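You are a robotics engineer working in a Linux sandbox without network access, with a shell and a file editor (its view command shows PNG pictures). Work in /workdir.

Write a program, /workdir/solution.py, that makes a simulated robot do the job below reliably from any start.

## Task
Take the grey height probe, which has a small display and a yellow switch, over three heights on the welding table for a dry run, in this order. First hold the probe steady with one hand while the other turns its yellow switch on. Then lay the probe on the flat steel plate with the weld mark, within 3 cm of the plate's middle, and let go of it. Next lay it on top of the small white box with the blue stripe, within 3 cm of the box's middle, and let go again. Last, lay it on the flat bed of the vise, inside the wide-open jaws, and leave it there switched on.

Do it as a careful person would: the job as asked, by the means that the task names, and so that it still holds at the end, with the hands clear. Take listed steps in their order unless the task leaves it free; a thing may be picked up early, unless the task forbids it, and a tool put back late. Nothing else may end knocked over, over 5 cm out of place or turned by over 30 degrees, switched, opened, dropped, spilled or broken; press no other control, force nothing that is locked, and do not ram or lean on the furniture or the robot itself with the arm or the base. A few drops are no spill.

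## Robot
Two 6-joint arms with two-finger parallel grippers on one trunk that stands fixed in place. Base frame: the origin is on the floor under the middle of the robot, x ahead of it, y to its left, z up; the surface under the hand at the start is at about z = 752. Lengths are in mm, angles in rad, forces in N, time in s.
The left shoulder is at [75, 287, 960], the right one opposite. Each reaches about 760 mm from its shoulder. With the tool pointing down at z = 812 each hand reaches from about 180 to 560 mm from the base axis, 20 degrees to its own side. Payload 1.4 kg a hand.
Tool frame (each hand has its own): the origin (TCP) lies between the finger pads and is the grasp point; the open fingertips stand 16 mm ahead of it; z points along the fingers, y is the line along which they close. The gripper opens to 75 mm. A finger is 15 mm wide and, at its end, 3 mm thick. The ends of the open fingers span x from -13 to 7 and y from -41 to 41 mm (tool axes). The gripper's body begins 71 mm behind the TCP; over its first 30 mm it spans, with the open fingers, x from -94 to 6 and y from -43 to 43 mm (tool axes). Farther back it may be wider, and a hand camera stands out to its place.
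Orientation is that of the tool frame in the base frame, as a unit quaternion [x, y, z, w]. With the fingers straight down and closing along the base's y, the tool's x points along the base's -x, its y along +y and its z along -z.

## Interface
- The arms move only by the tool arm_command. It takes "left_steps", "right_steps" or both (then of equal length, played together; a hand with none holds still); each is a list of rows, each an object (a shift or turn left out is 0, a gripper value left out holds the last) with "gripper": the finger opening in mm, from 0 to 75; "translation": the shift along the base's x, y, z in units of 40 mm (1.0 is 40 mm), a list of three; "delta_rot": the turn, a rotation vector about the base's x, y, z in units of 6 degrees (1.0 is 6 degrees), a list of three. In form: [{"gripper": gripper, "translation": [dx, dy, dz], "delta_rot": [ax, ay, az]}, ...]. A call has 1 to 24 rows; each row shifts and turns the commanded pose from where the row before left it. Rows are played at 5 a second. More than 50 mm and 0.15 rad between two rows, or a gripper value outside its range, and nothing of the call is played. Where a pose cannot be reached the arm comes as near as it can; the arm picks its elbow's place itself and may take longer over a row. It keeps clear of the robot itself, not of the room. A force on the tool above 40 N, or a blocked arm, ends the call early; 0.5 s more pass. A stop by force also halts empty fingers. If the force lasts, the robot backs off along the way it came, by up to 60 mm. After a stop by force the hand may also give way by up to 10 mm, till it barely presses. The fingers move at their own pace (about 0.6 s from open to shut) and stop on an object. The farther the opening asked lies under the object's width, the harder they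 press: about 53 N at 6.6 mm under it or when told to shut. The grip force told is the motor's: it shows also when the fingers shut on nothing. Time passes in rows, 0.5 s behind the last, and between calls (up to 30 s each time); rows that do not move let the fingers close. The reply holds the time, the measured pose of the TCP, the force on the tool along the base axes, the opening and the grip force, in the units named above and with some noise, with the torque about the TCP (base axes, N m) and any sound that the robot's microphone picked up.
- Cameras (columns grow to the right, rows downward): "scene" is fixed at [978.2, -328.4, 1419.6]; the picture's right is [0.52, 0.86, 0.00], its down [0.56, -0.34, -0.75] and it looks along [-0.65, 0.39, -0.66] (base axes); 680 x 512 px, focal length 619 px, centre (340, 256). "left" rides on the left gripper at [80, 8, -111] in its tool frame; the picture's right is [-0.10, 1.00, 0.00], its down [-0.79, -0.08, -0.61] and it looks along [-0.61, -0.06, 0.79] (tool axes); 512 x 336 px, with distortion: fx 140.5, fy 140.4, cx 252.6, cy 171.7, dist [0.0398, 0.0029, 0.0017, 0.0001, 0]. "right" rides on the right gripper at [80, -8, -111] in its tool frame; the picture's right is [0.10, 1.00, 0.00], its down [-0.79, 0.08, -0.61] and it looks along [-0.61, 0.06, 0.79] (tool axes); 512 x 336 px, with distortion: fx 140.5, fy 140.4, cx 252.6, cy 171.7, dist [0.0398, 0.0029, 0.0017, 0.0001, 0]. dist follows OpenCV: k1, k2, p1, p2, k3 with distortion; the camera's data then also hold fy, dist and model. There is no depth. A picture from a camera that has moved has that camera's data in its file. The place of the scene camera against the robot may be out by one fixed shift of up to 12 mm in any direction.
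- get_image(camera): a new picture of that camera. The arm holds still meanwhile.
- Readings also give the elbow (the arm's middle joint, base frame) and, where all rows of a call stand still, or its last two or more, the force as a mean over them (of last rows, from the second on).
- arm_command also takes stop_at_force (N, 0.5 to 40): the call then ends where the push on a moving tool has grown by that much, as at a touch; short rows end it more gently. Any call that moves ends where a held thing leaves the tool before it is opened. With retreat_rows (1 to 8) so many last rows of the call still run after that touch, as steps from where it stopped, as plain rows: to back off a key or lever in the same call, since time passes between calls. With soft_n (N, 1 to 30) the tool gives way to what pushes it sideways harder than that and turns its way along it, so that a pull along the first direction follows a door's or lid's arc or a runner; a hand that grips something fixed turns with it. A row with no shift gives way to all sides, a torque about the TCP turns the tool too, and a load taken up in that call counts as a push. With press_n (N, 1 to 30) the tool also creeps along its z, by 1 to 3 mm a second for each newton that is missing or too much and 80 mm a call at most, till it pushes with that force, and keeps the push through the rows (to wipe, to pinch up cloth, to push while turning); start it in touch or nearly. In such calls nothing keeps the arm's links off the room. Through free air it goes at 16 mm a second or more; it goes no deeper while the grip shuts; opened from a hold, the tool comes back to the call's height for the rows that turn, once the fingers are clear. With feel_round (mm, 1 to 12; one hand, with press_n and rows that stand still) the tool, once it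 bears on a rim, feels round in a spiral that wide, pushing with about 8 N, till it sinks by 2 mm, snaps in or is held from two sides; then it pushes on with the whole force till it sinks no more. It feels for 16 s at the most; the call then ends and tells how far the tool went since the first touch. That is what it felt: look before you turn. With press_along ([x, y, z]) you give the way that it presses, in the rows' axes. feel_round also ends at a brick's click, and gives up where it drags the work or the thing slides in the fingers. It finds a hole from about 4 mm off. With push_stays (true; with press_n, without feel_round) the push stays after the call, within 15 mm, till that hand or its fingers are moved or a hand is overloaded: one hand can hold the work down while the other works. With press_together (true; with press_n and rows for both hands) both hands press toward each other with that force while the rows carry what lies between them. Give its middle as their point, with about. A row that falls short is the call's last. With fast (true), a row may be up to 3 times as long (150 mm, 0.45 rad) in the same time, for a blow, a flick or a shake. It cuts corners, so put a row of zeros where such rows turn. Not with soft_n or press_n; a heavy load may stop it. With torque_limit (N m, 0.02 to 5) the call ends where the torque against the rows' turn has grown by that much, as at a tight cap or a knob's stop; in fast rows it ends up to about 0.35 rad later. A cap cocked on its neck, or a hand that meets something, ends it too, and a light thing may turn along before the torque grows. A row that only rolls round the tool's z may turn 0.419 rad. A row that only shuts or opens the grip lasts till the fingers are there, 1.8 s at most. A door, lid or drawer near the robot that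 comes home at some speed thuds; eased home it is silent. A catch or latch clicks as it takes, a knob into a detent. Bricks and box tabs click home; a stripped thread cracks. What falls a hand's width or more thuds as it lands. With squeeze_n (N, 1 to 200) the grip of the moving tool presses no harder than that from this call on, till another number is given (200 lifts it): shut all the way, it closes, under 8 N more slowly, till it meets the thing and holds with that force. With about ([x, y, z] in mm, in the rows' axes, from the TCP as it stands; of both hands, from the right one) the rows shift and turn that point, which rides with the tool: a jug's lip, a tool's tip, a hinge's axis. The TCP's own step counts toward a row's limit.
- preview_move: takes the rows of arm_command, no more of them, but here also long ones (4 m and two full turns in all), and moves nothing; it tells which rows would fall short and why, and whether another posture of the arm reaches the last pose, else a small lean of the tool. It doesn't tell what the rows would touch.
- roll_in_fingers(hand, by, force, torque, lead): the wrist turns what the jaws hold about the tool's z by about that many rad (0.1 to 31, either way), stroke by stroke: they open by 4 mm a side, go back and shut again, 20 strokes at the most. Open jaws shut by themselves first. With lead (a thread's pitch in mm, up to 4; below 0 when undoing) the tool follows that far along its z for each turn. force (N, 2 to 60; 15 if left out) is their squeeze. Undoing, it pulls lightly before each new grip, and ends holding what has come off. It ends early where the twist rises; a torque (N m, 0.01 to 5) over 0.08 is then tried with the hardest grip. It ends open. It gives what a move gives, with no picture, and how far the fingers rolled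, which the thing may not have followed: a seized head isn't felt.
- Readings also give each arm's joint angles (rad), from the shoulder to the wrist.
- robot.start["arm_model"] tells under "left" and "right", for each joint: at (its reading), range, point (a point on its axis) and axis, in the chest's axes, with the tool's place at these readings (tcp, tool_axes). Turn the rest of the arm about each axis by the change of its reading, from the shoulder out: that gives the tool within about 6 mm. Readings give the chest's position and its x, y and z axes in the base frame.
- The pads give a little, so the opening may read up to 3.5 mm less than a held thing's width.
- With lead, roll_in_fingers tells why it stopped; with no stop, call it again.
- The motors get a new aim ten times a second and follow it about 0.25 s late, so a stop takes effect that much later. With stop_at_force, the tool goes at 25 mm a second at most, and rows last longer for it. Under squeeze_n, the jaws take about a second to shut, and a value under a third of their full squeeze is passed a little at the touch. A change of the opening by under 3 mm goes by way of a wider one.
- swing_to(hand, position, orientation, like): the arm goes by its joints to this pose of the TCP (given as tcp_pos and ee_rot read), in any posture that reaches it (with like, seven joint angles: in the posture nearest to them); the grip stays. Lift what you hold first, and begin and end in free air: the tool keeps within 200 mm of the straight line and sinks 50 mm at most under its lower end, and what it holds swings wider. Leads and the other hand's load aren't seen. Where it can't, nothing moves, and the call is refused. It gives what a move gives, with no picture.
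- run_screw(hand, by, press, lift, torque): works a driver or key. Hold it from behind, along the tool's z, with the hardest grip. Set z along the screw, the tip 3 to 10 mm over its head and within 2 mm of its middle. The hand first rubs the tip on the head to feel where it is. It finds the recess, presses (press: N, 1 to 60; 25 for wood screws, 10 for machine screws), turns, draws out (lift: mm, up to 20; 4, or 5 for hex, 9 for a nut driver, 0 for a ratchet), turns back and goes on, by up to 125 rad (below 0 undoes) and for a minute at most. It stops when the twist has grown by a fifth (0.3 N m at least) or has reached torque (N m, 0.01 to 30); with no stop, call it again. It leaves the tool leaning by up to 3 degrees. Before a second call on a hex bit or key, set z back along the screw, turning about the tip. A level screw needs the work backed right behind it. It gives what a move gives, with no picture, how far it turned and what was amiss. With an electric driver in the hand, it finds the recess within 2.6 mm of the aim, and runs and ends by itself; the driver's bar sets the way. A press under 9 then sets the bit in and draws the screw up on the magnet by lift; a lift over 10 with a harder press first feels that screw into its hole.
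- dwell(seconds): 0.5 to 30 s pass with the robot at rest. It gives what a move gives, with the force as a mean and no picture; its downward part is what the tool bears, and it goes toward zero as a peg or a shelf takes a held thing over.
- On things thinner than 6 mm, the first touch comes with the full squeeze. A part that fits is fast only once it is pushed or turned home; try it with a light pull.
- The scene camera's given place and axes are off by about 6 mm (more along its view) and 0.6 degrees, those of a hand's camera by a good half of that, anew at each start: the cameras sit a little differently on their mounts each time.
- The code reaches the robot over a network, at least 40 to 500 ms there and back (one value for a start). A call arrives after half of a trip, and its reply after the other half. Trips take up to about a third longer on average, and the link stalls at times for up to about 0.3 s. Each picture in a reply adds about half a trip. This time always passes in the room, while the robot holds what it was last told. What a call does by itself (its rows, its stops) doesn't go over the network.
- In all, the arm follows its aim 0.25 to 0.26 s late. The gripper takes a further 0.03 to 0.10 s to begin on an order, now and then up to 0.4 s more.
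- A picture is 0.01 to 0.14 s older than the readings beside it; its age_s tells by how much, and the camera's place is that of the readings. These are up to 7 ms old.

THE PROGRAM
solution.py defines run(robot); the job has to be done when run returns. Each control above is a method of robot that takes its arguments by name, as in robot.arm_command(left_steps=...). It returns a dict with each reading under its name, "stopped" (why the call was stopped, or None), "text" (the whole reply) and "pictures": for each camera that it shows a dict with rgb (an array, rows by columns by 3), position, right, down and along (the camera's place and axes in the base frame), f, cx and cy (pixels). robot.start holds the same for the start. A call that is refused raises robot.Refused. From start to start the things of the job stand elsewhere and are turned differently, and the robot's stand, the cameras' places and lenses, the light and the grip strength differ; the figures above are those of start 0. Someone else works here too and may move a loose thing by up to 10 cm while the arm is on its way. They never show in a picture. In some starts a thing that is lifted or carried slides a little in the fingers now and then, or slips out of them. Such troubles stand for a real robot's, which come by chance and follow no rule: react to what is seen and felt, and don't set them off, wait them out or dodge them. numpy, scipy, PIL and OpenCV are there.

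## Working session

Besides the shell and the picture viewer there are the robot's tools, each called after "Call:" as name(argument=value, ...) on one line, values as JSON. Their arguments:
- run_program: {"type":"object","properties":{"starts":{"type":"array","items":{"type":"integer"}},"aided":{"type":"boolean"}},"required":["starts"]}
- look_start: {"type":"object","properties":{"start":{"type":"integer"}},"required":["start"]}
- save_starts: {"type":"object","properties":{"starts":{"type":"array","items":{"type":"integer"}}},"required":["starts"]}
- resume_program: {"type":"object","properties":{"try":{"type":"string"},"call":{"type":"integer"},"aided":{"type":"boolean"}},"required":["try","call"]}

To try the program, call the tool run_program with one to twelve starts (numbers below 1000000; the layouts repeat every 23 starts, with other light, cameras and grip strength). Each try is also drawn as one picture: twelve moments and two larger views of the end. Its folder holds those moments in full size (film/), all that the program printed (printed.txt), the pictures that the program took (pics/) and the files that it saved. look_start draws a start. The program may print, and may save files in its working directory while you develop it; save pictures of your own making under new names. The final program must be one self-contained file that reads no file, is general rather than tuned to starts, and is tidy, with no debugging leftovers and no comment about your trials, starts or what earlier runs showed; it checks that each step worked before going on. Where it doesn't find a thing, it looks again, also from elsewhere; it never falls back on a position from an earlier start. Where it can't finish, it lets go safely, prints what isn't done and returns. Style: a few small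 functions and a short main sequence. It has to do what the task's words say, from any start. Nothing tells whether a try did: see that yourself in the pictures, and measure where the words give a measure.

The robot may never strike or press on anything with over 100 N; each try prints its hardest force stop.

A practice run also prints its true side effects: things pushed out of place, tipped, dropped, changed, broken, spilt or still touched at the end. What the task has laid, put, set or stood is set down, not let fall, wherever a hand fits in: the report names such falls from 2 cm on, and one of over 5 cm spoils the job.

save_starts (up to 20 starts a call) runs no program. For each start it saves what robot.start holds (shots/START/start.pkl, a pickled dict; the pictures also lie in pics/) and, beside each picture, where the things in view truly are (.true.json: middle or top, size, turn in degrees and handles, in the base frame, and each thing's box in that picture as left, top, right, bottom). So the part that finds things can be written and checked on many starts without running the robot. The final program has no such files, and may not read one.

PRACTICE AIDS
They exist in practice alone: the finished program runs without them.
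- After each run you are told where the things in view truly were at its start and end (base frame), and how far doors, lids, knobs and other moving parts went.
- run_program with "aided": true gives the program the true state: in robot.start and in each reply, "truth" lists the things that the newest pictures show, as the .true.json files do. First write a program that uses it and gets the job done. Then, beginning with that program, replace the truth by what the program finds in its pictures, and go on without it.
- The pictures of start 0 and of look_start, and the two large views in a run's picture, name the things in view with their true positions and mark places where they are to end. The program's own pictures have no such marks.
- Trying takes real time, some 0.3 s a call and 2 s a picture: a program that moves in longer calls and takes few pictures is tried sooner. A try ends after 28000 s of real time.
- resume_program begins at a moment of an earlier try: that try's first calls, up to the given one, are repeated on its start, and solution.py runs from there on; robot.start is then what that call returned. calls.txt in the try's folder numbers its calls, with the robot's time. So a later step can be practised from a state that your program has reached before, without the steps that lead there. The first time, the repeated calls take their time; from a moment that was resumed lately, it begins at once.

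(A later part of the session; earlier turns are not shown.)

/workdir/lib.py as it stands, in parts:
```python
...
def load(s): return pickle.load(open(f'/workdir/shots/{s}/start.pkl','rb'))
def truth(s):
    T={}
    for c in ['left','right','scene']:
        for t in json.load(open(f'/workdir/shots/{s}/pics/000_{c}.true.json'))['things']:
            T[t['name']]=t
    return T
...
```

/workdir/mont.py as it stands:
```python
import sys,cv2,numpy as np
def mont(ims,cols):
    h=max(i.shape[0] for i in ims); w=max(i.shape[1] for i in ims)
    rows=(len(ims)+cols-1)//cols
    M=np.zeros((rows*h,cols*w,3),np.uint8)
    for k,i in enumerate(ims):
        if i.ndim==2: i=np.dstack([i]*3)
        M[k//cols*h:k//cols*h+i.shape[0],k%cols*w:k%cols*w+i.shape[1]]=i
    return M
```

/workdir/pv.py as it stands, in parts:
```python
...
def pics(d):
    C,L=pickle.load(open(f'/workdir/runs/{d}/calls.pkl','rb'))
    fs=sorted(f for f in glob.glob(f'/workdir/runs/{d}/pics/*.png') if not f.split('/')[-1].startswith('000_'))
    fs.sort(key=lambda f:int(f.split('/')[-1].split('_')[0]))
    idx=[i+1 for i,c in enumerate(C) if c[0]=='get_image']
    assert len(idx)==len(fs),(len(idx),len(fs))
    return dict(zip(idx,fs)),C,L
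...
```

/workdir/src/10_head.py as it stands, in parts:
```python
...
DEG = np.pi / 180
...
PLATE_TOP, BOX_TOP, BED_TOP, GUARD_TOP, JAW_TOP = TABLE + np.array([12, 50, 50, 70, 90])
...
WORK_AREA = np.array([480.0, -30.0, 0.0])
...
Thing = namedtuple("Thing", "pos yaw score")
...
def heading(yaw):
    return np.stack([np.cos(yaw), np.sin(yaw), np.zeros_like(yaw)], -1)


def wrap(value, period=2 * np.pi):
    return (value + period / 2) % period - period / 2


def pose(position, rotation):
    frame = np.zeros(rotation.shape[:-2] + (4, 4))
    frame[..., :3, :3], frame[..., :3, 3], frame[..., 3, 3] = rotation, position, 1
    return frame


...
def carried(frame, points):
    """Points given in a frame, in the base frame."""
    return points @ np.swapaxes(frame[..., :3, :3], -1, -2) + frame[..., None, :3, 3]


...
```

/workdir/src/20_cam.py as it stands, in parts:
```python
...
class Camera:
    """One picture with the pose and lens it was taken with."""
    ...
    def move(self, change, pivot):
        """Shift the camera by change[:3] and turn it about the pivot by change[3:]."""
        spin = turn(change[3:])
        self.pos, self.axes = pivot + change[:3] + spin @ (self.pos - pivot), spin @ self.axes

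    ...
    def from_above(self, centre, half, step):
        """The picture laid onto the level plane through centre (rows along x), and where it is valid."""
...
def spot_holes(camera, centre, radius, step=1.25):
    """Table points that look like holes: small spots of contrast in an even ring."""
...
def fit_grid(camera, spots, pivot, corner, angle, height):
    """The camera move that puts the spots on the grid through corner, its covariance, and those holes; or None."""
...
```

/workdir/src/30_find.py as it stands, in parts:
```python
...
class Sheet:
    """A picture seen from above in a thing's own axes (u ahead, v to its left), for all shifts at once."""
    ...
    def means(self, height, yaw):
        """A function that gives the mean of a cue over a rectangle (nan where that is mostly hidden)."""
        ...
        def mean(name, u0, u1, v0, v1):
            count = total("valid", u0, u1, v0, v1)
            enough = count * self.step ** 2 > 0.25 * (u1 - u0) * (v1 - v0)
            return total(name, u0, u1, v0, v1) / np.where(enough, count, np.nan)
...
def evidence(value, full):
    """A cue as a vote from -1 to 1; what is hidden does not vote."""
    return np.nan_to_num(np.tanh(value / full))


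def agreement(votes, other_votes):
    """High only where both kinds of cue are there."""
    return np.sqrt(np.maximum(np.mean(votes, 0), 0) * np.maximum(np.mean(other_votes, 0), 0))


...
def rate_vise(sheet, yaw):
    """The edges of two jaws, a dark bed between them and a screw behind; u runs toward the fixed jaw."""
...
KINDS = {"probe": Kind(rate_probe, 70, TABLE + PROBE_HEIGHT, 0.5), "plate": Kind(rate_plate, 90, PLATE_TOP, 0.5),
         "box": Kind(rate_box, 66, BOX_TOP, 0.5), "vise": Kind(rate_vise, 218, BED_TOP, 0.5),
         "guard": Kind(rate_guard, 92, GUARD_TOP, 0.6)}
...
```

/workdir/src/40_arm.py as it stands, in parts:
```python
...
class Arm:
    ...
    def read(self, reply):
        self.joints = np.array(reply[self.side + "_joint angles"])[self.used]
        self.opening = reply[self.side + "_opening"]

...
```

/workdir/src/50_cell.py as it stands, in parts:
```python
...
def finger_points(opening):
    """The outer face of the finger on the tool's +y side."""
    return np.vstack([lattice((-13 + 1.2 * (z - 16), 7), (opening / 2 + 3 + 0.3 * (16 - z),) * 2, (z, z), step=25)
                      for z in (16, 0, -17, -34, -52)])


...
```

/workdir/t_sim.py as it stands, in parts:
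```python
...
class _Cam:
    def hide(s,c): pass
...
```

View /workdir/tmp/m.png

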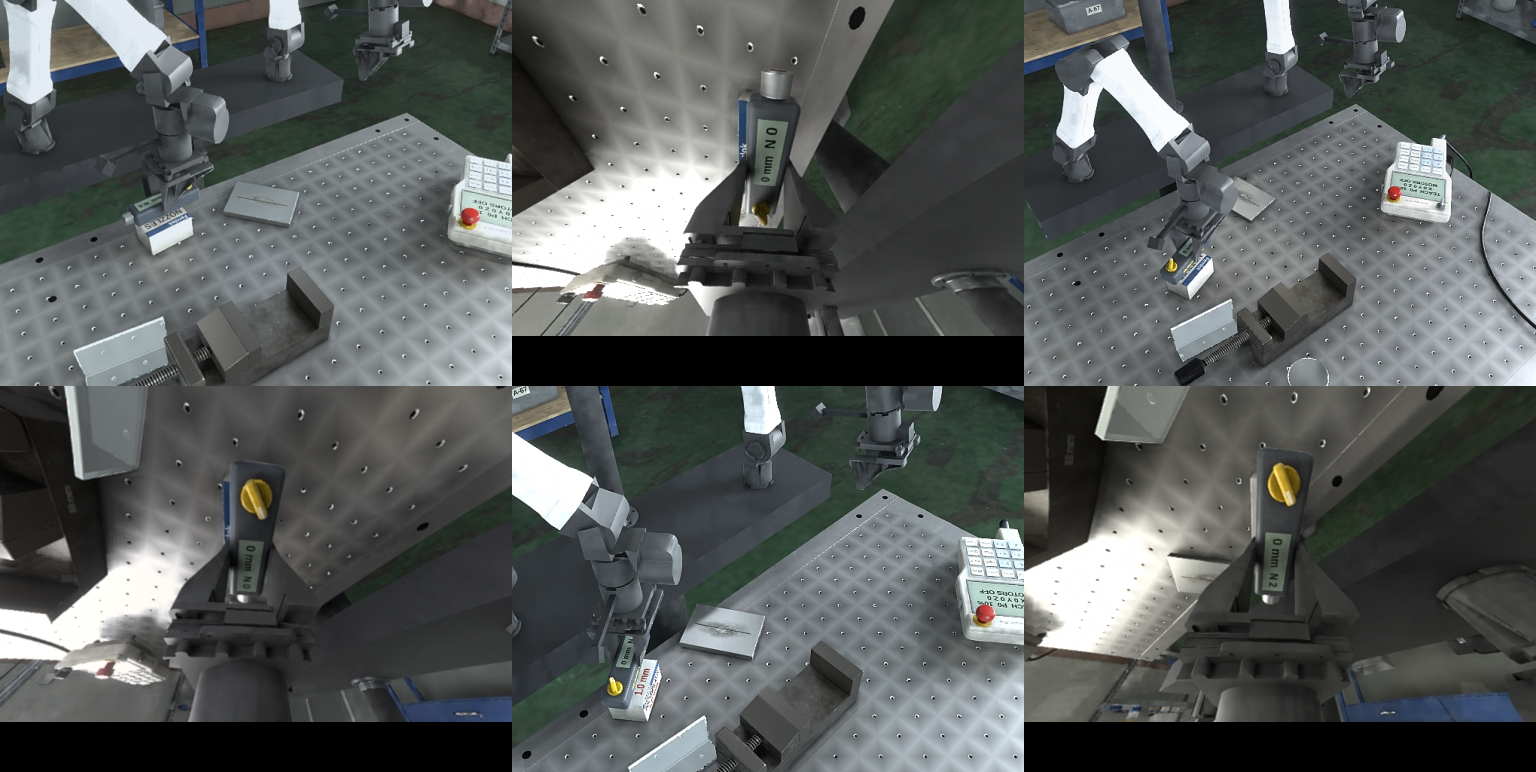

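```bash
cd /workdir; cat > ev.py <<'E'
"""ev.py run: events from truth"""
import pickle,numpy as np,sys,glob
from scipy.spatial.transform import Rotation as R
np.set_printoptions(precision=0,suppress=True,linewidth=200)
for d in sorted(glob.glob(f'runs/{sys.argv[1]}_start*')):
    C,_=pickle.load(open(d+'/calls.pkl','rb')); last={}; print(d)
    for i,(n,k,r) in enumerate(C):
        if r.get('heard'): print('  ',i+1,'heard',r['heard'])
        if r.get('stopped'): print('  ',i+1,r['time'],r['stopped'][:70])
        for t in r.get('truth') or []:
            if t['name'] in('laser height probe','weld test plate','nozzle box','clear spatter guard'):
                p=np.r_[t['centre'],t['yaw'],t.get('tilt') or 0]; q=last.get(t['name'])
                if q is not None and np.abs(p-q).max()>2 and 'v' in sys.argv and i<70: print('  ',i+1,n,r['time'],t['name'],p,np.array(r['left_tcp_pos']),np.array(r['right_tcp_pos']),r['left_opening'])
                last[t['name']]=p
E
python3 ev.py 012 v | head -70 | cut -c1-170
```

```text
runs/012_start0
   21 arm_command 63.8 laser height probe [635.  43. 769.   0.   1.] [596.  32. 798.] [ 290. -379.  952.] 39.6
   22 arm_command 65.0 laser height probe [627.  48. 806.   0.   1.] [588.  38. 836.] [ 290. -379.  952.] 39.6
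   23 arm_command 65.9 laser height probe [625.  49. 833.   0.   0.] [585.  37. 862.] [ 290. -379.  952.] 39.6
   24 arm_command 66.9 laser height probe [621.  51. 857.   0.   0.] [580.  40. 886.] [ 290. -379.  952.] 39.6
   25 arm_command 67.9 laser height probe [613.  55. 878.   0.   0.] [574.  43. 907.] [ 290. -379.  952.] 39.6
   26 arm_command 72.7 laser height probe [ 436. -106.  871.  -87.    3.] [430. -86. 898.] [ 290. -379.  952.] 39.6
   28 arm_command 73.7 laser height probe [ 440. -125.  869.  -90.    1.] [ 434. -104.  895.] [ 290. -379.  952.] 39.6
   29 arm_command 74.5 laser height probe [ 443. -127.  857.  -90.    1.] [ 437. -107.  884.] [ 290. -379.  952.] 39.6
   30 arm_command 75.3 laser height probe [ 445. -128.  840.  -89.    1.] [ 440. -108.  866.] [ 290. -379.  952.] 39.6
   31 arm_command 76.0 laser height probe [ 450. -131.  832.  -89.    0.] [ 443. -111.  858.] [ 290. -379.  952.] 39.6
   32 arm_command 76.8 laser height probe [ 454. -134.  817.  -89.    0.] [ 447. -115.  843.] [ 290. -379.  952.] 39.6
   33 arm_command 77.6 laser height probe [ 458. -137.  804.  -89.    1.] [ 451. -118.  831.] [ 290. -379.  952.] 39.6
   34 arm_command 78.4 laser height probe [ 461. -139.  791.  -89.    1.] [ 454. -120.  818.] [ 290. -379.  952.] 39.6
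   35 arm_command 79.2 laser height probe [ 461. -139.  787.  -89.    0.] [ 454. -120.  814.] [ 290. -379.  952.] 39.6
   36 arm_command 80.0 laser height probe [ 461. -140.  783.  -89.    1.] [ 455. -121.  810.] [ 290. -379.  952.] 39.6
   37 arm_command 80.8 laser height probe [ 462. -141.  780.  -89.    1.] [ 456. -121.  807.] [ 290. -379.  952.] 39.6
   38 arm_command 81.5 laser height probe [ 462. -141.  777.  -89.    1.] [ 456. -122.  804.] [ 290. -379.  952.] 39.6
   40 arm_command 83.1 laser height probe [ 464. -142.  772.  -89.    1.] [ 457. -123.  798.] [ 290. -379.  952.] 39.6
   41 arm_command 83.9 laser height probe [ 464. -142.  768.  -89.    1.] [ 457. -123.  795.] [ 290. -379.  952.] 39.6
   84 heard click
runs/012_start1
   21 arm_command 66.4 laser height probe [675.  79. 768.  -1.   1.] [679.  81. 773.] [ 295. -386.  950.] 39.6
   22 arm_command 67.5 laser height probe [665.  84. 787.  -1.   4.] [669.  85. 792.] [ 295. -386.  950.] 39.6
   23 arm_command 68.4 laser height probe [674.  79. 808.  -1.   1.] [679.  82. 812.] [ 295. -386.  950.] 39.6
   24 arm_command 73.8 laser height probe [546.  81. 789. -42.   1.] [548.  83. 794.] [ 294. -386.  950.] 39.6
   25 arm_command 76.8 laser height probe [416.  84. 795. -89.   2.] [416.  86. 803.] [ 294. -386.  950.] 39.6
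   28 arm_command 78.6 laser height probe [424.  78. 800. -91.   4.] [424.  80. 808.] [ 294. -386.  950.] 39.6
   29 arm_command 79.4 laser height probe [420.  79. 794. -91.   3.] [421.  82. 801.] [ 294. -386.  950.] 39.6
   30 arm_command 80.2 laser height probe [418.  80. 791. -90.   3.] [418.  82. 798.] [ 294. -386.  950.] 39.6
   31 arm_command 81.0 laser height probe [417.  80. 786. -90.   3.] [418.  83. 793.] [ 294. -386.  950.] 39.6
   32 arm_command 81.8 laser height probe [417.  80. 783. -90.   3.] [418.  82. 791.] [ 294. -386.  950.] 39.6
   33 arm_command 82.6 laser height probe [417.  80. 779. -90.   3.] [417.  83. 786.] [ 294. -386.  950.] 39.6
   34 arm_command 83.4 laser height probe [418.  80. 775. -90.   3.] [418.  82. 782.] [ 294. -386.  950.] 39.6
   35 arm_command 84.2 laser height probe [417.  80. 770. -90.   3.] [418.  82. 778.] [ 294. -386.  950.] 39.6
   39 arm_command 88.0 laser height probe [419.  81. 767. -90.   0.] [420.  81. 778.] [ 294. -386.  950.] 55.4
   82 heard click
   445 819.0 stopped in row 1 (right hand): the held thing left the tool; the comma
runs/012_start14
   20 arm_command 73.0 laser height probe [538. 187. 767.   0.   0.] [537. 187. 777.] [ 291. -381.  956.] 39.4
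   21 arm_command 74.4 laser height probe [523. 189. 788.   0.   1.] [523. 189. 798.] [ 291. -381.  956.] 39.4
   22 arm_command 75.9 laser height probe [516. 191. 807.   0.   0.] [515. 190. 816.] [ 291. -381.  956.] 39.4
   23 arm_command 80.8 laser height probe [ 434.   81.  796. -104.    2.] [436.  77. 806.] [ 291. -381.  956.] 39.4
   25 arm_command 83.1 laser height probe [ 449.   69.  813. -104.    1.] [450.  66. 823.] [ 291. -381.  956.] 39.4
   26 arm_command 84.5 laser height probe [ 453.   67.  797. -104.    1.] [455.  63. 806.] [ 291. -381.  956.] 39.4
   27 arm_command 86.0 laser height probe [ 464.   59.  790. -104.    0.] [466.  56. 800.] [ 291. -381.  956.] 39.4
   30 arm_command 89.8 laser height probe [ 464.   59.  787. -104.    0.] [467.  57. 797.] [ 291. -381.  956.] 39.4
   31 arm_command 91.1 laser height probe [ 465.   59.  784. -104.    0.] [467.  56. 794.] [ 291. -381.  956.] 39.4
   32 arm_command 92.3 laser height probe [ 465.   59.  780. -104.    0.] [467.  56. 790.] [ 291. -381.  956.] 39.4
   33 arm_command 93.5 laser height probe [ 465.   59.  776. -104.    0.] [467.  56. 786.] [ 291. -381.  956.] 39.4
   34 arm_command 94.9 laser height probe [ 465.   59.  773. -104.    0.] [467.  56. 782.] [ 291. -381.  956.] 39.4
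   35 arm_command 96.2 laser height probe [ 465.   59.  768. -104.    0.] [467.  56. 777.] [ 291. -381.  956.] 39.4
   78 heard click
runs/012_start2
   21 arm_command 62.0 laser height probe [541. 199. 767.   1.   0.] [538. 197. 774.] [ 285. -388.  953.] 39.9
   22 arm_command 63.0 laser height probe [536. 200. 768.   1.   1.] [534. 200. 776.] [ 285. -388.  953.] 39.9
   23 arm_command 64.0 laser height probe [538. 200. 808.   1.   0.] [536. 199. 816.] [ 285. -388.  953.] 39.9
   24 arm_command 69.3 laser height probe [421. 181. 799. -76.   1.] [421. 184. 807.] [ 285. -388.  953.] 39.9
   25 arm_command 70.9 laser height probe [ 378.  174.  801. -104.    1.] [381. 177. 808.] [ 285. -388.  953.] 39.9
   27 arm_command 71.9 laser height probe [ 386.  166.  806. -105.    1.] [388. 168. 814.] [ 285. -388.  953.] 39.9
   28 arm_command 72.7 laser height probe [ 386.  166.  797. -105.    1.] [389. 169. 804.] [ 285. -388.  953.] 39.9
   29 arm_command 73.5 laser height probe [ 383.  167.  792. -105.    0.] [385. 170. 800.] [ 285. -388.  953.] 39.9
   30 arm_command 74.3 laser height probe [ 383.  167.  788. -105.    0.] [386. 171. 795.] [ 285. -388.  953.] 39.9
   31 arm_command 75.0 laser height probe [ 382.  167.  784. -105.    0.] [385. 171. 791.] [ 285. -388.  953.] 39.9
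   32 arm_command 75.8 laser height probe [ 383.  167.  780. -105.    0.] [386. 171. 787.] [ 285. -388.  953.] 39.9
   33 arm_command 76.6 laser height probe [ 383.  167.  776. -105.    0.] [385. 171. 783.] [ 285. -388.  953.] 39.9
   34 arm_command 77.4 laser height probe [ 383.  167.  772. -105.    0.] [386. 171. 779.] [ 285. -388.  953.] 39.9
   35 arm_command 78.2 laser height probe [ 382.  167.  767. -105.    0.] [385. 171. 774.] [ 285. -388.  953.] 39.9
   55 arm_command 108.9 laser height probe [ 400.   83.  767. -101.    0.] [294. 370. 951.] [371. 118. 842.] 55.8
   140 heard click
```

```bash
cd /workdir; cat t_find.py; cat > ds.py <<'E'
"""datasets: calibrated cameras with truth"""
import sys,time,glob,pickle,os
from lib import load,truth
exec(''.join(open(f).read() for f in sorted(glob.glob('/workdir/src/[0-9]*.py'))))
np.set_printoptions(precision=2,suppress=True,linewidth=200)
NM={'probe':'laser height probe','plate':'weld test plate','box':'nozzle box','vise':'vise bed','guard':'clear spatter guard'}
def things_of(T,corner):
    out={}
    for k,n in NM.items():
        if n not in T: continue
        t=T[n]; p=np.array(t.get('centre',t.get('top')),float)+np.r_[wrap(corner-[23,20],50),0]; y=t['yaw']*DEG
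        if k=='vise': p=p+[0,-13.5,0]; y+=np.pi
        if k=='guard': p=p-17*heading(y+np.pi/2)
        p[2]=p[2]+15 if k=='probe' else KINDS[k].top; out[k]=Thing(p,y,t.get('tilt') or 0)
    return out
def run_cases(d):
    """yields (call, kind, believed things, true things, cameras, reply)"""
    from pv import pics
    P,C,L=pics(d); T={}; Ts=[]
    for c in C:
        for t in c[2].get('truth') or []: T[t['name']]=t
        Ts.append(dict(T))
    cam=Camera(dict(rgb=cv2.imread(P[1])[...,::-1],**__import__('json').load(open(P[1][:-3]+'json'))))
    corner=-fit_grid(cam,spot_holes(cam,WORK_AREA,600),cam.pos,0,2*DEG,24)[0][:2]
    for call,kind,things,cams in L:
        cs=[]
        for c in cams:
            o=Camera.__new__(Camera); o.__dict__.update(c); o.rgb=np.ascontiguousarray(cv2.imread(P[c['rgb'][0]])[...,::-1]); o.name=c['rgb'][1]
            o.clear=np.unpackbits(c['clear'])[:o.rgb.shape[0]*o.rgb.shape[1]].reshape(o.rgb.shape[:2]); cs.append(o)
        yield call,kind,{a:Thing(*b) for a,b in things.items()},things_of({**Ts[-1],**Ts[call-1]},corner),cs,C[call-1][2]
def start_case(s):
    f=f'/workdir/tmp/cal{s}.pkl'; st=load(s); cams=[Camera(st['pictures'][n]) for n in('scene','left','right')]; corner=np.array([23,20.])
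    if not os.path.exists(f):
        fits=[fit_grid(cams[0],spot_holes(cams[0],WORK_AREA,600),cams[0].pos,corner,2*DEG,24)]
        for c,h in zip(cams[1:],('left','right')):
            tip=np.array(st[h+'_tcp_pos']); fits.append(fit_grid(c,spot_holes(c,tip,350),tip,corner,9*DEG,15))
        pickle.dump(fits,open(f,'wb'))
    fits=pickle.load(open(f,'rb')); out=[]; T={}
    for k in range(s%23,100,23): T={**truth(k),**T}
    for c,h,fit in zip(cams,('scene','left','right'),fits):
        if fit is None or h!='scene' and np.abs(fit[0][:3]).max()>22: continue
        if h!='scene':
            tip=pose(np.array(st[h+'_tcp_pos']),Rotation.from_quat(st[h+'_ee_rot']).as_matrix())
            for side in (1,-1): c.hide(carried(tip,np.vstack([finger_points(75),finger_points(63)])*[1,side,1]))
        c.move(fit[0],c.pos if h=='scene' else np.array(st[h+'_tcp_pos'])); c.name=h; out.append(c)
    return things_of(T,corner),out
E
cat > /tmp/v.py <<'E'
exec(open('/workdir/ds.py').read())
from mont import mont
ims=[]
for d in ('012_start1','012_start0','012_start2'):
    for call,kind,th,tr,cams,r in run_cases(d):
        if kind=='vise' and call<10:
            for c in cams:
                ims.append(cv2.resize(c.from_above(tr['vise'].pos+[0,-70,25],180,1.25)[0][80:-80,:,::-1],None,fx=1.3,fy=1.3))
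                print(d,c.name,[round(float(rate_vise(Sheet(c,t.pos,3,218,2),t.yaw).max()),2) for t in (tr['vise'],th['vise'])])
cv2.imwrite('/workdir/tmp/m.png',mont(ims,3))
E
OMP_NUM_THREADS=1 PYTHONPATH=/workdir python3 /tmp/v.py
```

```text
import sys,time,pickle,json,numpy as np
from lib import load,truth
np.set_printoptions(precision=1,suppress=True,linewidth=200)
exec(''.join(open(f'/workdir/src/{n}.py').read() for n in ['10_head','20_cam','30_find','40_arm']))
CORNER=np.array([23,20.])
class RB: pass
def cams(s,hands=True):
    r=RB(); r.start=load(s)
    c=Camera(r.start['pictures']['scene']); f=fit_grid(c,spot_holes(c,np.array([500,0,0.]),600),c.pos,CORNER,2*DEG,24); c.move(f[0],c.pos); out=[c]
    for side in ['left','right'] if hands else []:
        a=Arm(r,side); c=Camera(r.start['pictures'][side]); p=a.true_pose()[:3,3]
        f=fit_grid(c,spot_holes(c,p+[100,0,0],380),p,CORNER,9*DEG,15)
        if f is not None: c.move(f[0],p); out.append(c)
    return out
NM={'probe':'laser height probe','plate':'weld test plate','box':'nozzle box','vise':'vise bed','guard':'clear spatter guard'}
def tr(s,k):
    t=truth(s).get(NM[k]) or truth(s%23).get(NM[k])
    if t is None: return np.zeros(3),0
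    p=np.array(t.get('centre',t.get('top'))); y=t['yaw']*DEG
    if k=='vise': p=p+[0,-13.5,0]; y=y+np.pi
    if k=='guard': p=p-17*heading(y+np.pi/2)
    return p,y
if __name__=='__main__':
    for s in range(int(sys.argv[1]),int(sys.argv[2])):
        C=cams(s,sys.argv[3]=='all'); o=f'{s} {len(C)}'
        for k in sys.argv[4:]:
            t=time.time(); m=match(C,k,np.array([480,-30,KINDS[k].top],float),380); p,y=tr(s,k)
            e=(m.pos-p)[:2]; ey=wrap(m.yaw-y,np.pi if k in('plate','guard') else 2*np.pi)/DEG
            o+=f' | {k} {m.score:.2f} {e[0]:.1f} {e[1]:.1f} {ey:.1f} {time.time()-t:.1f}s'+(' BAD' if np.hypot(*e)>8 else '')
        print(o,flush=True)Traceback (most recent call last):
  File "/tmp/v.py", line 1, in <module>
    exec(open('/workdir/ds.py').read())
    ~~~~^^^^^^^^^^^^^^^^^^^^^^^^^^^^^^^
  File "<string>", line 3, in <module>
  File "/workdir/lib.py", line 1, in <module>
    import numpy as np, cv2, json, pickle
ModuleNotFoundError: No module named 'cv2'
```

View /workdir/tmp/m.png

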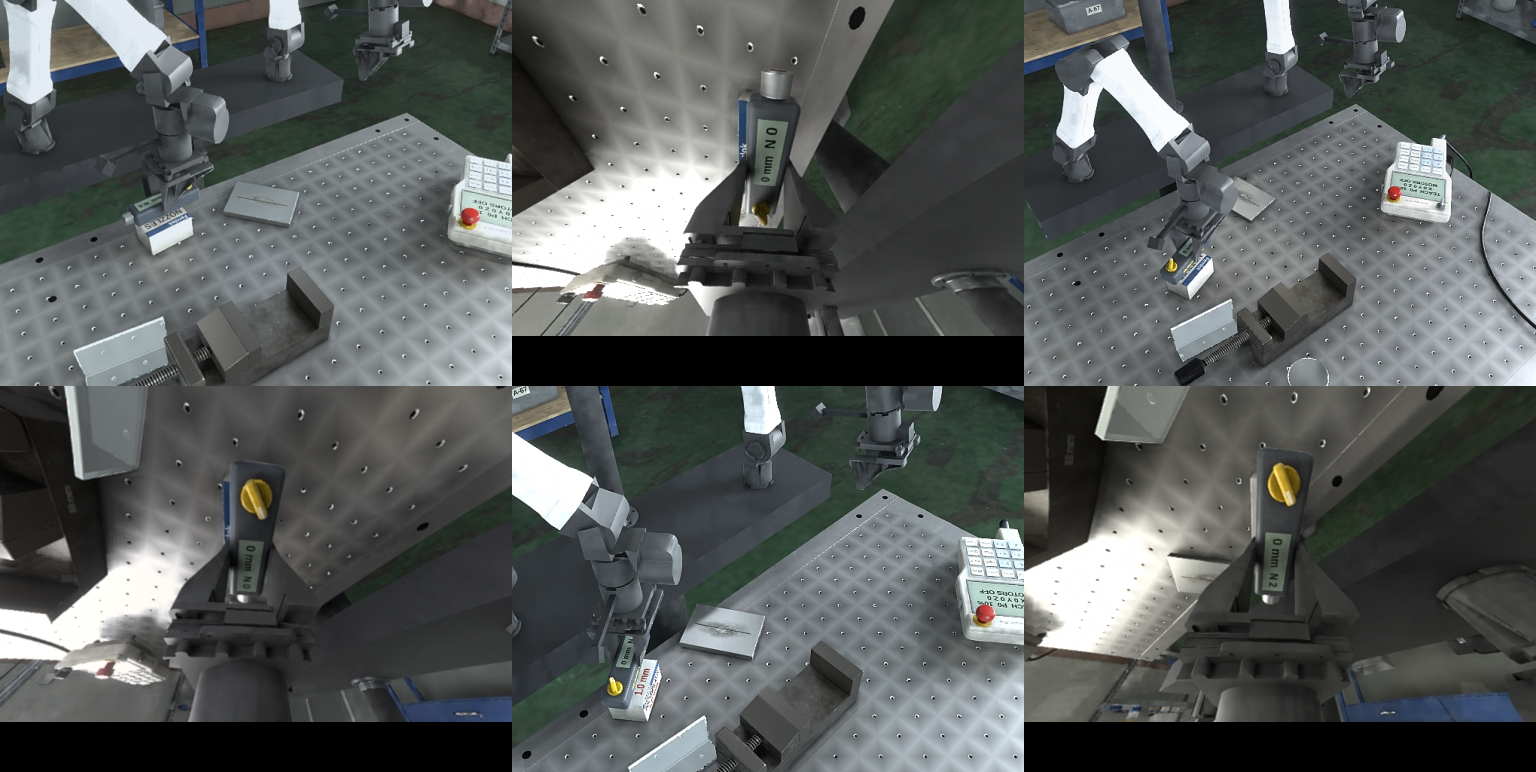

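```bash
cd /workdir; OMP_NUM_THREADS=1 python3 - < /tmp/v.py
```

```text
012_start1 scene [0.87, 0.68]
012_start1 left [0.21, 0.7]
012_start1 right [0.65, 0.55]
012_start0 scene [0.83, 0.83]
012_start0 left [0.24, 0.24]
012_start0 right [0.76, 0.76]
012_start2 scene [0.84, 0.84]
012_start2 left [0.58, 0.58]
012_start2 right [0.68, 0.68]
```

View /workdir/tmp/m.png

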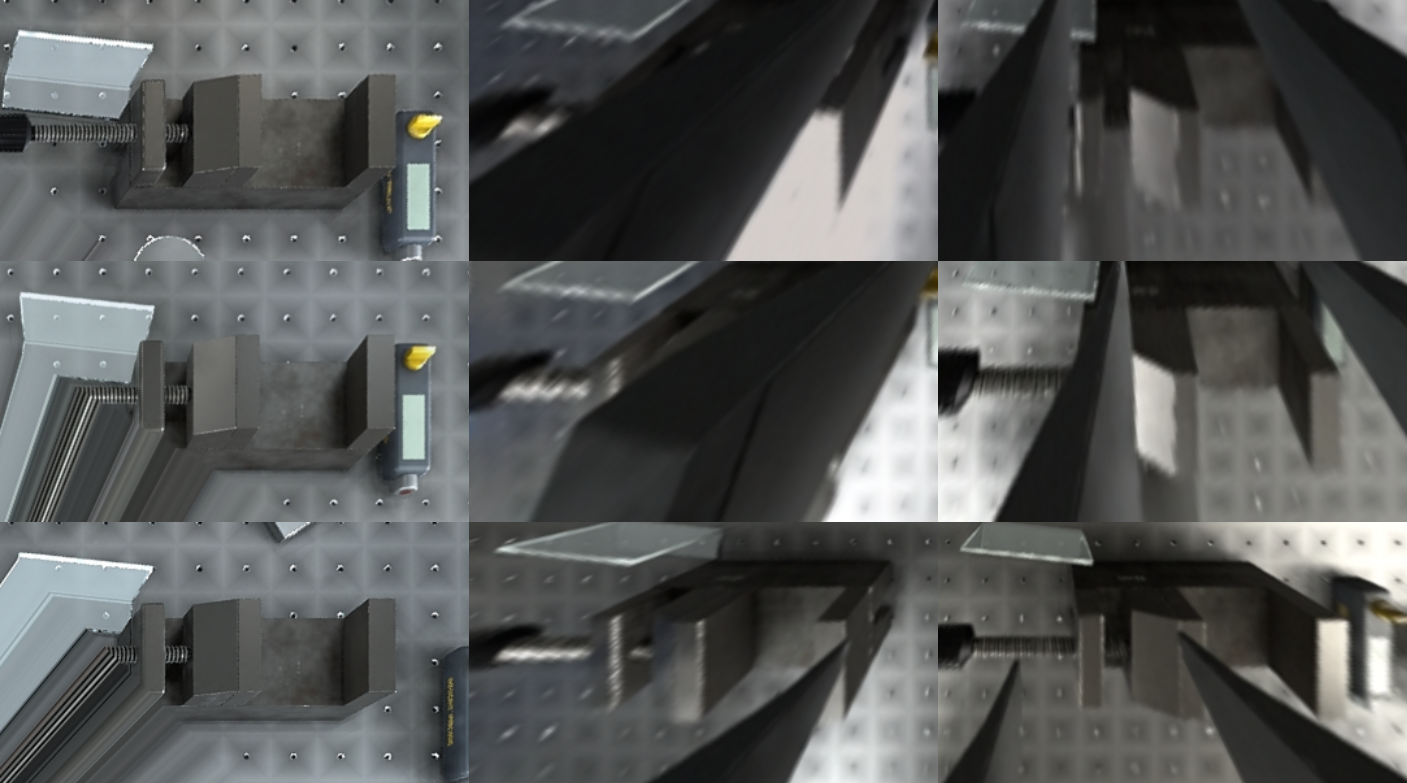

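```bash
cd /workdir; cat > cand.py <<'E'
exec(open('/workdir/ds.py').read())
def peaks(cams,kind,centre,reach,true,n=10):
    sheets=[Sheet(c,centre,reach,KINDS[kind].size,2.) for c in cams]; out=[]
    for yaw in np.arange(0,180 if kind=='plate' else 360,6)*DEG:
        sc=np.linalg.norm([np.maximum(KINDS[kind].rate(s,yaw),0) for s in sheets],axis=0)
        for _ in range(2):
            i,j=np.unravel_index(sc.argmax(),sc.shape); u,v=(np.array([i,j])-sheets[0].shifts)*2.
            out.append(Thing(centre+u*heading(yaw)+v*heading(yaw+np.pi/2),yaw,sc[i,j])); sc[max(i-10,0):i+11,max(j-10,0):j+11]=0
    keep=[true]; per=np.pi if kind in('plate','guard') else 2*np.pi
    for t in sorted(out,key=lambda t:-t.score):
        if all(np.hypot(*(t.pos-k.pos)[:2])>20 or abs(wrap(t.yaw-k.yaw,per))>20*DEG for k in keep): keep.append(t)
    return keep[:n+1]
if __name__=='__main__':
  for s in range(int(sys.argv[1]),int(sys.argv[2])):
    tr,cams=start_case(s); R={}
    for kind in sys.argv[3:]:
        if kind in tr: R[kind]=[tuple(t) for t in peaks(cams,kind,np.r_[WORK_AREA[:2],KINDS[kind].top],380,tr[kind])]
    pickle.dump(R,open(f'/workdir/tmp/cand{s}.pkl','wb'))
E
export OMP_NUM_THREADS=1; time (python3 cand.py 0 35 vise plate box probe & python3 cand.py 35 70 vise plate box probe; wait)
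```

```text
real	9m12.767s
user	16m58.187s
sys	1m9.891s
```

```bash
cd /workdir; cat > marg.py <<'E'
"""margins of rate functions on cached candidates"""
exec(open('/workdir/ds.py').read())
def sheets(kind,starts):
    out=[]
    for s in starts:
        R=pickle.load(open(f'/workdir/tmp/cand{s}.pkl','rb'))
        if kind not in R: continue
        tr,cams=start_case(s)
        out.append((s,[(Thing(*t),[Sheet(c,t[0],4,KINDS[kind].size,2.) for c in cams]) for t in R[kind][:8]]))
    return out
def rss(S): return np.linalg.norm(np.maximum(S,0),axis=0)
def report(D,rate,name,combs=(rss,),worst=4):
    A=[(s,[np.array([rate(sh,t.yaw) for sh in shs]) for t,shs in cs]) for s,cs in D]
    one=np.array([[c[0].max() for c in cs][:1]+[max(c[0].max() for c in cs[1:])] for s,cs in A])
    print(name,'scene true',np.percentile(one[:,0],[0,10,50]),'false',np.percentile(one[:,1],[50,90,100]),'handfalse',np.percentile([max([c[1:].max() for c in cs[1:] if len(c)>1],default=0) for s,cs in A],[50,90,100]))
    for comb in combs:
        M=np.array([(s,comb(cs[0]).max(),max(comb(c).max() for c in cs[1:])) for s,cs in A]); o=np.argsort(M[:,1]/M[:,2])
        print('   ',comb.__name__,'true',np.percentile(M[:,1],[0,10,50]),'false',np.percentile(M[:,2],[50,90,100]),' '.join(f'{a:.0f}:{b:.2f}/{c:.2f}' for a,b,c in M[o[:worst]]))
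def p4(S): return np.linalg.norm(np.maximum(S,0),4,axis=0)
E
cat > /tmp/v.py <<'E'
exec(open('/workdir/marg.py').read())
for k in ('vise','plate','box','probe'):
    report(sheets(k,range(70)),KINDS[k].rate,k,(rss,p4))
E
OMP_NUM_THREADS=1 python3 - < /tmp/v.py
```

```text
bash:  3798 Killed                     OMP_NUM_THREADS=1 python3 - < /tmp/v.py
```

```bash
cd /workdir; cat > marg.py <<'E'
"""margins of rate functions on cached candidates"""
exec(open('/workdir/ds.py').read())
def evaluate(kind,starts,rates):
    out={n:[] for n in rates}
    for s in starts:
        R=pickle.load(open(f'/workdir/tmp/cand{s}.pkl','rb'))
        if kind not in R: continue
        tr,cams=start_case(s); rows={n:[] for n in rates}
        for t in R[kind][:9]:
            shs=[Sheet(c,t[0],4,KINDS[kind].size,2.) for c in cams]
            for n,f in rates.items(): rows[n].append(np.array([f(sh,t[1]) for sh in shs]))
        for n in rates: out[n].append((s,rows[n]))
    return out
def rss(S): return np.linalg.norm(np.maximum(S,0),axis=0)
def p4(S): return np.linalg.norm(np.maximum(S,0),4,axis=0)
def report(out,combs=(rss,),worst=4):
  for name,A in out.items():
    one=np.array([[cs[0][0].max(),max(c[0].max() for c in cs[1:])] for s,cs in A])
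    print(name,'scene true',np.percentile(one[:,0],[0,10,50]),'false',np.percentile(one[:,1],[50,90,100]),'hand true',np.percentile([cs[0][1:].max() for s,cs in A if len(cs[0])>1],[10,50]),'false',np.percentile([max([c[1:].max() for c in cs[1:] if len(c)>1],default=0) for s,cs in A],[50,90,100]))
    for comb in combs:
        M=np.array([(s,comb(cs[0]).max(),max(comb(c).max() for c in cs[1:])) for s,cs in A]); o=np.argsort(M[:,1]/M[:,2])
        print('   ',comb.__name__,'true',np.percentile(M[:,1],[0,10,50]),'false',np.percentile(M[:,2],[50,90,100]),' '.join(f'{a:.0f}:{b:.2f}/{c:.2f}' for a,b,c in M[o[:worst]]))
E
cat > /tmp/v.py <<'E'
exec(open('/workdir/marg.py').read())
for k in ('vise','plate','box','probe'):
    report(evaluate(k,range(70),{k:KINDS[k].rate}),(rss,p4))
E
time OMP_NUM_THREADS=1 python3 - < /tmp/v.py
```

```text
vise scene true [0.31 0.77 0.88] false [0.75 0.84 0.93] hand true [0.59 0.7 ] false [0.7  0.74 0.79]
    rss true [0.89 1.   1.16] false [1.05 1.13 1.22] 49:0.97/1.12 44:1.02/1.14 20:0.90/0.98 62:1.01/1.10
    p4 true [0.76 0.84 0.95] false [0.84 0.93 0.96] 49:0.77/0.95 44:0.84/0.95 65:0.76/0.86 2:0.81/0.89
plate scene true [-0.01  0.8   0.87] false [0.6  0.67 0.91] hand true [0.82 0.86] false [0.65 0.69 0.79]
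    rss true [0.86 1.18 1.39] false [0.95 1.04 1.1 ] 49:1.03/0.92 60:0.95/0.81 34:1.27/1.07 44:1.07/0.89
    p4 true [0.85 0.97 1.07] false [0.74 0.82 0.91] 49:0.91/0.91 44:0.92/0.84 34:1.00/0.90 65:1.04/0.84
box scene true [0.   0.74 0.85] false [0.68 0.75 0.84] hand true [0.51 0.84] false [0.68 0.77 0.79]
    rss true [0.63 0.89 1.24] false [1.02 1.16 1.29] 34:0.89/0.84 62:0.63/0.57 47:1.43/1.29 36:1.21/1.05
    p4 true [0.57 0.87 1.02] false [0.83 0.9  0.98] 34:0.75/0.84 62:0.57/0.57 1:0.96/0.88 47:1.09/0.98
probe scene true [0.02 0.62 0.82] false [0.43 0.61 0.86] hand true [0.   0.55] false [0.4  0.45 0.63]
    rss true [0.05 0.79 0.97] false [0.51 0.63 0.86] 34:0.05/0.75 65:0.61/0.86 49:0.62/0.81 2:0.73/0.78
    p4 true [0.05 0.73 0.85] false [0.45 0.63 0.86] 34:0.05/0.75 65:0.61/0.86 49:0.62/0.81 2:0.62/0.77
real	0m30.037s
user	0m27.939s
sys	0m1.895s
```

```bash
cd /workdir; cat > /tmp/v.py <<'E'
exec(open('/workdir/marg.py').read())
for s in (34,65,49,2,44,62,20):
    R=pickle.load(open(f'/workdir/tmp/cand{s}.pkl','rb')); f=pickle.load(open(f'/workdir/tmp/cal{s}.pkl','rb'))
    print(s,[None if x is None else (x[0][:3].round(0),(x[0][3:]/DEG).round(1),len(x[2])) for x in f][:1])
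    for k in ('probe','vise'):
        t=R[k]; print('   ',k,t[0][0],[((c[0]-t[0][0])[:2].round(0),round(wrap(c[1]-t[0][1])/DEG),round(float(c[2]),2)) for c in t[1:3]])
E
OMP_NUM_THREADS=1 python3 - < /tmp/v.py | sed 's/array//g'
```

```text
34 [(([-47.,   3.,   1.]), ([ 0.5, -0.2,  0.2]), 157)]
    probe [589.  99. 782.] [(([-51.,  -1.]), 0, 0.75), (([ -56., -307.]), 24, 0.46)]
    vise [ 645.  -156.5  802. ] [(([-49.,   0.]), 0, 1.09), (([-85.,   0.]), 0, 1.04)]
65 [(([35., -5., -5.]), ([-0.2, -0. , -0. ]), 98)]
    probe [569. 151. 782.] [(([51.,  1.]), 0, 0.86), (([ 52., -31.]), -24, 0.52)]
    vise [645.   30.5 802. ] [(([49., -1.]), 0, 0.96), (([-141.,  248.]), -180, 0.95)]
49 [(([-46.,   5.,  12.]), ([-0.1, -0.8,  0.2]), 88)]
    probe [486. 226. 782.] [(([-50.,   0.]), 0, 0.81), (([-159.,   25.]), 156, 0.4)]
    vise [603.   -4.5 802. ] [(([-51.,   0.]), 0, 1.12), (([-85.,  -2.]), 0, 1.02)]
2 [(([-47.,  -9.,   0.]), ([-0.1,  0. ,  0.4]), 91)]
    probe [542. 196. 782.] [(([-50.,   0.]), 0, 0.78), (([-366., -345.]), 48, 0.56)]
    vise [492.   -4.5 802. ] [(([-50., -51.]), -180, 1.09), (([-52.,   1.]), 0, 1.07)]
44 [(([-50.,  -0.,  13.]), ([-0.2, -0.2,  0.2]), 110)]
    probe [486. -20. 782.] [(([-50.,   0.]), 0, 0.82), (([-104.,    0.]), -180, 0.49)]
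    vise [ 595.  -223.5  802. ] [(([-43., -60.]), -180, 1.14), (([-51.,  -0.]), 0, 1.13)]
62 [(([-37.,   2.,  20.]), ([ 0.3, -0.1, -0.6]), 198)]
    probe [382.  87. 782.] [(([-50.,   1.]), 0, 0.83), (([127., 229.]), 138, 0.4)]
    vise [556.  -54.5 802. ] [(([-240., -107.]), 90, 1.1), (([-50.,   0.]), 0, 1.03)]
20 [(([-12.,  10., -12.]), ([-0.1,  0. ,  0.5]), 120)]
    probe [698. 180. 782.] [(([-223., -418.]), -114, 0.42), (([-98., -31.]), -144, 0.41)]
    vise [645.  -52.5 802. ] [(([-261., -131.]), -180, 0.98), (([-261., -165.]), -180, 0.96)]
```

```bash
cd /workdir; python3 - <<'E'
import pickle,numpy as np
bad=[]
for s in range(70):
    f=pickle.load(open(f'tmp/cal{s}.pkl','rb'))
    if np.abs(f[0][0][:2]).max()>25:
        f[0][0][:2]=(f[0][0][:2]+25)%50-25; pickle.dump(f,open(f'tmp/cal{s}.pkl','wb')); bad.append(s)
print(bad)
E
export OMP_NUM_THREADS=1; sed -i 's/for s in range(int(sys.argv\[1\]),int(sys.argv\[2\])):/for s in eval(sys.argv[1]):/; s/sys.argv\[3:\]/sys.argv[2:]/' cand.py; python3 cand.py '[2,34,44]' vise plate box probe & python3 cand.py '[49,62,65]' vise plate box probe; wait
python3 - <<'E'
import pickle,numpy as np
np.set_printoptions(precision=1,suppress=True,linewidth=200)
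F=[pickle.load(open(f'tmp/cal{s}.pkl','rb')) for s in range(70)]
S=np.array([f[0][0] for f in F]); print('scene shift sd',S[:,:3].std(0),np.abs(S[:,:3]).max(0))
H=np.array([x[0] for f in F for x in f[1:] if x is not None]); H[:,:2]=(H[:,:2]+25)%50-25; H[:,3:]*=57.3
print(len(H),H.std(0),np.abs(H).max(0)); print(np.corrcoef(H.T).round(1))
E
```

```text
[2, 34, 44, 49, 62, 65]
scene shift sd [5.5 4.2 5.7] [15.3 10.4 20.2]
137 [3.9 5.7 4.3 2.  2.4 2.4] [11.7 18.2 13.   5.1  5.6  7.5]
[[ 1.  -0.2 -0.4 -0.1  0.2  0. ]
 [-0.2  1.  -0.2  0.7 -0.2  0.1]
 [-0.4 -0.2  1.  -0.   0.1 -0.2]
 [-0.1  0.7 -0.   1.   0.  -0.1]
 [ 0.2 -0.2  0.1  0.   1.  -0. ]
 [ 0.   0.1 -0.2 -0.1 -0.   1. ]]
```

```bash
cd /workdir; python3 - <<'E'
s=open('marg.py').read()
s=s.replace("for t in R[kind][:9]:","for t in [t for i,t in enumerate(R[kind]) if i==0 or np.hypot(*(t[0]-R[kind][0][0])[:2])>60 or abs(wrap(t[1]-R[kind][0][1],np.pi if kind=='plate' else 2*np.pi))>.5][:8]:")
s=s.replace("        for n in rates: out[n].append((s,rows[n]))","        for n in rates:\n            if len(rows[n])>1: out[n].append((s,rows[n]))")
open('marg.py','w').write(s)
E
cat > /tmp/v.py <<'E'
exec(open('/workdir/marg.py').read())
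def mk(mode):
  def f(sheet,yaw):
    bed, screw, top = (sheet.means(height, yaw) for height in (0, 19, JAW_TOP - BED_TOP))
    lines = [top("across", u - 2, u + 2, -40, 40) for u in (74, 48.5, -51.5, -74, -138.5, -160.5)]
    lines += [top("along", u0, u1, v - 2, v + 2) for u0, u1 in ((51, 72), (-72, -53)) for v in (-43.5, 43.5)]
    lines += [bed("along", -45, 45, v - 2, v + 2) for v in (-43.5, 43.5)]
    dark = np.fmax(bed("light", -45, 45, 50, 70), bed("light", -45, 45, -70, -50)) - bed("light", -35, 35, -35, 35)
    dark2 = np.fmin(bed("light", -45, 45, 80, 110), bed("light", -45, 45, -110, -80)) - bed("light", -35, 35, -35, 35)
    dark3 = np.fmax(bed("light", -160, 70, 60, 110), bed("light", -160, 70, -110, -60)) - top("light", -160, 70, -35, 35)
    thread = screw("rough", -215, -180, -8, 8) - np.fmin(screw("rough", -215, -180, 14, 30), screw("rough", -215, -180, -30, -14))
    thread2 = screw("rough", -215, -180, -8, 8) - np.fmax(screw("rough", -215, -180, 14, 30), screw("rough", -215, -180, -30, -14))
    rough = np.fmax(bed("rough", -35, 35, -35, 35),top("rough",-125,-82,-25,25))
    flat = (top("rough",54,69,-38,38)+top("rough",-69,-56,-38,38)+bed("rough", -35, 35, -35, 35))/3
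    e=lambda L,k=.3: [evidence(c,k) for c in L]
    if mode==0: return np.mean(e(lines+[dark,dark,thread,thread]),0)
    if mode==1: return np.mean(e(lines+[dark,dark,thread,thread]),0)-evidence(rough,2)
    if mode==2: return np.mean(e(lines+[dark,dark,thread,thread]),0)-evidence(flat,2)
    if mode==3: return agreement(e(lines),e([dark,thread]))-evidence(rough,3)
    if mode==4: return np.mean(e(lines+[dark3,dark3,thread2,thread2]),0)-evidence(rough,3)
    if mode==5: return np.mean(e(lines+[dark3,dark3,thread,thread]),0)-evidence(rough,3)
    if mode==6: return np.mean(e(lines+[dark,dark,thread,thread]),0)-evidence(bed("rough", -35, 35, -35, 35),2)
  return f
report(evaluate('vise',range(70),{m:mk(m) for m in range(7)}),(rss,p4),3)
for k in ('plate','box','probe'):
    report(evaluate(k,range(70),{k:KINDS[k].rate}),(rss,p4))
E
time OMP_NUM_THREADS=1 python3 - < /tmp/v.py
```

```text
0 scene true [0.74 0.82 0.88] false [0.74 0.81 0.88] hand true [0.59 0.7 ] false [0.71 0.75 0.79]
    rss true [0.89 1.06 1.19] false [1.05 1.15 1.21] 20:0.90/0.98 61:1.05/1.14 11:1.08/1.15
    p4 true [0.76 0.89 0.96] false [0.84 0.9  0.95] 11:0.89/0.93 61:0.89/0.90 20:0.76/0.76
1 scene true [0.4  0.47 0.57] false [0.44 0.53 0.6 ] hand true [0.25 0.38] false [0.39 0.48 0.53]
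    rss true [0.5  0.57 0.72] false [0.57 0.69 0.76] 11:0.58/0.71 5:0.59/0.63 3:0.50/0.51
    p4 true [0.44 0.5  0.61] false [0.49 0.56 0.6 ] 11:0.53/0.60 5:0.56/0.60 7:0.52/0.54
2 scene true [0.51 0.64 0.71] false [0.55 0.65 0.69] hand true [0.36 0.49] false [0.56 0.66 0.74]
    rss true [0.67 0.77 0.9 ] false [0.75 0.88 1.05] 11:0.78/0.83 20:0.67/0.69 26:0.90/0.90
    p4 true [0.58 0.67 0.75] false [0.63 0.7  0.8 ] 41:0.58/0.61 11:0.67/0.70 20:0.60/0.59
3 scene true [0.45 0.57 0.68] false [0.54 0.63 0.71] hand true [0.34 0.46] false [0.53 0.58 0.62]
    rss true [0.57 0.72 0.86] false [0.75 0.82 0.87] 11:0.57/0.84 61:0.59/0.77 20:0.64/0.71
    p4 true [0.5  0.62 0.72] false [0.61 0.66 0.71] 11:0.50/0.71 61:0.50/0.61 34:0.57/0.65
4 scene true [0.53 0.6  0.66] false [0.48 0.57 0.62] hand true [0.27 0.37] false [0.44 0.5  0.54]
    rss true [0.62 0.68 0.78] false [0.61 0.74 0.79] 11:0.70/0.75 20:0.62/0.63 3:0.62/0.61
    p4 true [0.54 0.62 0.68] false [0.52 0.6  0.64] 7:0.62/0.61 3:0.62/0.61 34:0.66/0.64
5 scene true [0.53 0.6  0.67] false [0.52 0.61 0.69] hand true [0.28 0.41] false [0.46 0.51 0.56]
    rss true [0.62 0.69 0.8 ] false [0.67 0.77 0.83] 11:0.73/0.80 20:0.63/0.66 5:0.72/0.72
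    p4 true [0.55 0.62 0.69] false [0.56 0.62 0.69] 11:0.63/0.66 5:0.67/0.69 3:0.62/0.61
6 scene true [0.47 0.53 0.61] false [0.48 0.54 0.62] hand true [0.3  0.47] false [0.44 0.52 0.59]
    rss true [0.55 0.69 0.78] false [0.65 0.73 0.78] 11:0.66/0.71 61:0.55/0.59 42:0.71/0.70
    p4 true [0.48 0.58 0.66] false [0.54 0.59 0.63] 11:0.57/0.60 34:0.62/0.61 61:0.50/0.47
plate scene true [0.75 0.82 0.87] false [0.53 0.59 0.69] hand true [0.82 0.86] false [0.64 0.69 0.73]
    rss true [0.86 1.19 1.42] false [0.8  0.85 0.95] 60:0.95/0.81 5:0.91/0.73 3:0.86/0.62 9:1.26/0.85
    p4 true [0.85 0.98 1.08] false [0.66 0.7  0.75] 5:0.85/0.68 60:0.90/0.68 3:0.86/0.62 48:0.98/0.68
box scene true [0.55 0.76 0.85] false [0.59 0.66 0.67] hand true [0.51 0.84] false [0.45 0.6  0.78]
    rss true [0.79 0.89 1.29] false [0.65 0.73 0.78] 56:0.79/0.65 45:0.85/0.67 25:0.85/0.63 33:0.90/0.65
    p4 true [0.64 0.89 1.03] false [0.6  0.66 0.78] 62:0.64/0.57 53:0.94/0.78 56:0.79/0.65 45:0.85/0.67
probe scene true [0.48 0.77 0.83] false [0.43 0.58 0.63] hand true [0.   0.55] false [0.41 0.45 0.63]
    rss true [0.48 0.8  0.98] false [0.49 0.59 0.64] 33:0.48/0.44 3:0.79/0.61 61:0.63/0.47 9:0.84/0.63
    p4 true [0.48 0.79 0.85] false [0.45 0.58 0.63] 33:0.48/0.43 3:0.79/0.61 61:0.63/0.47 9:0.84/0.63
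real	1m6.498s
user	1m2.672s
sys	0m3.782s
```

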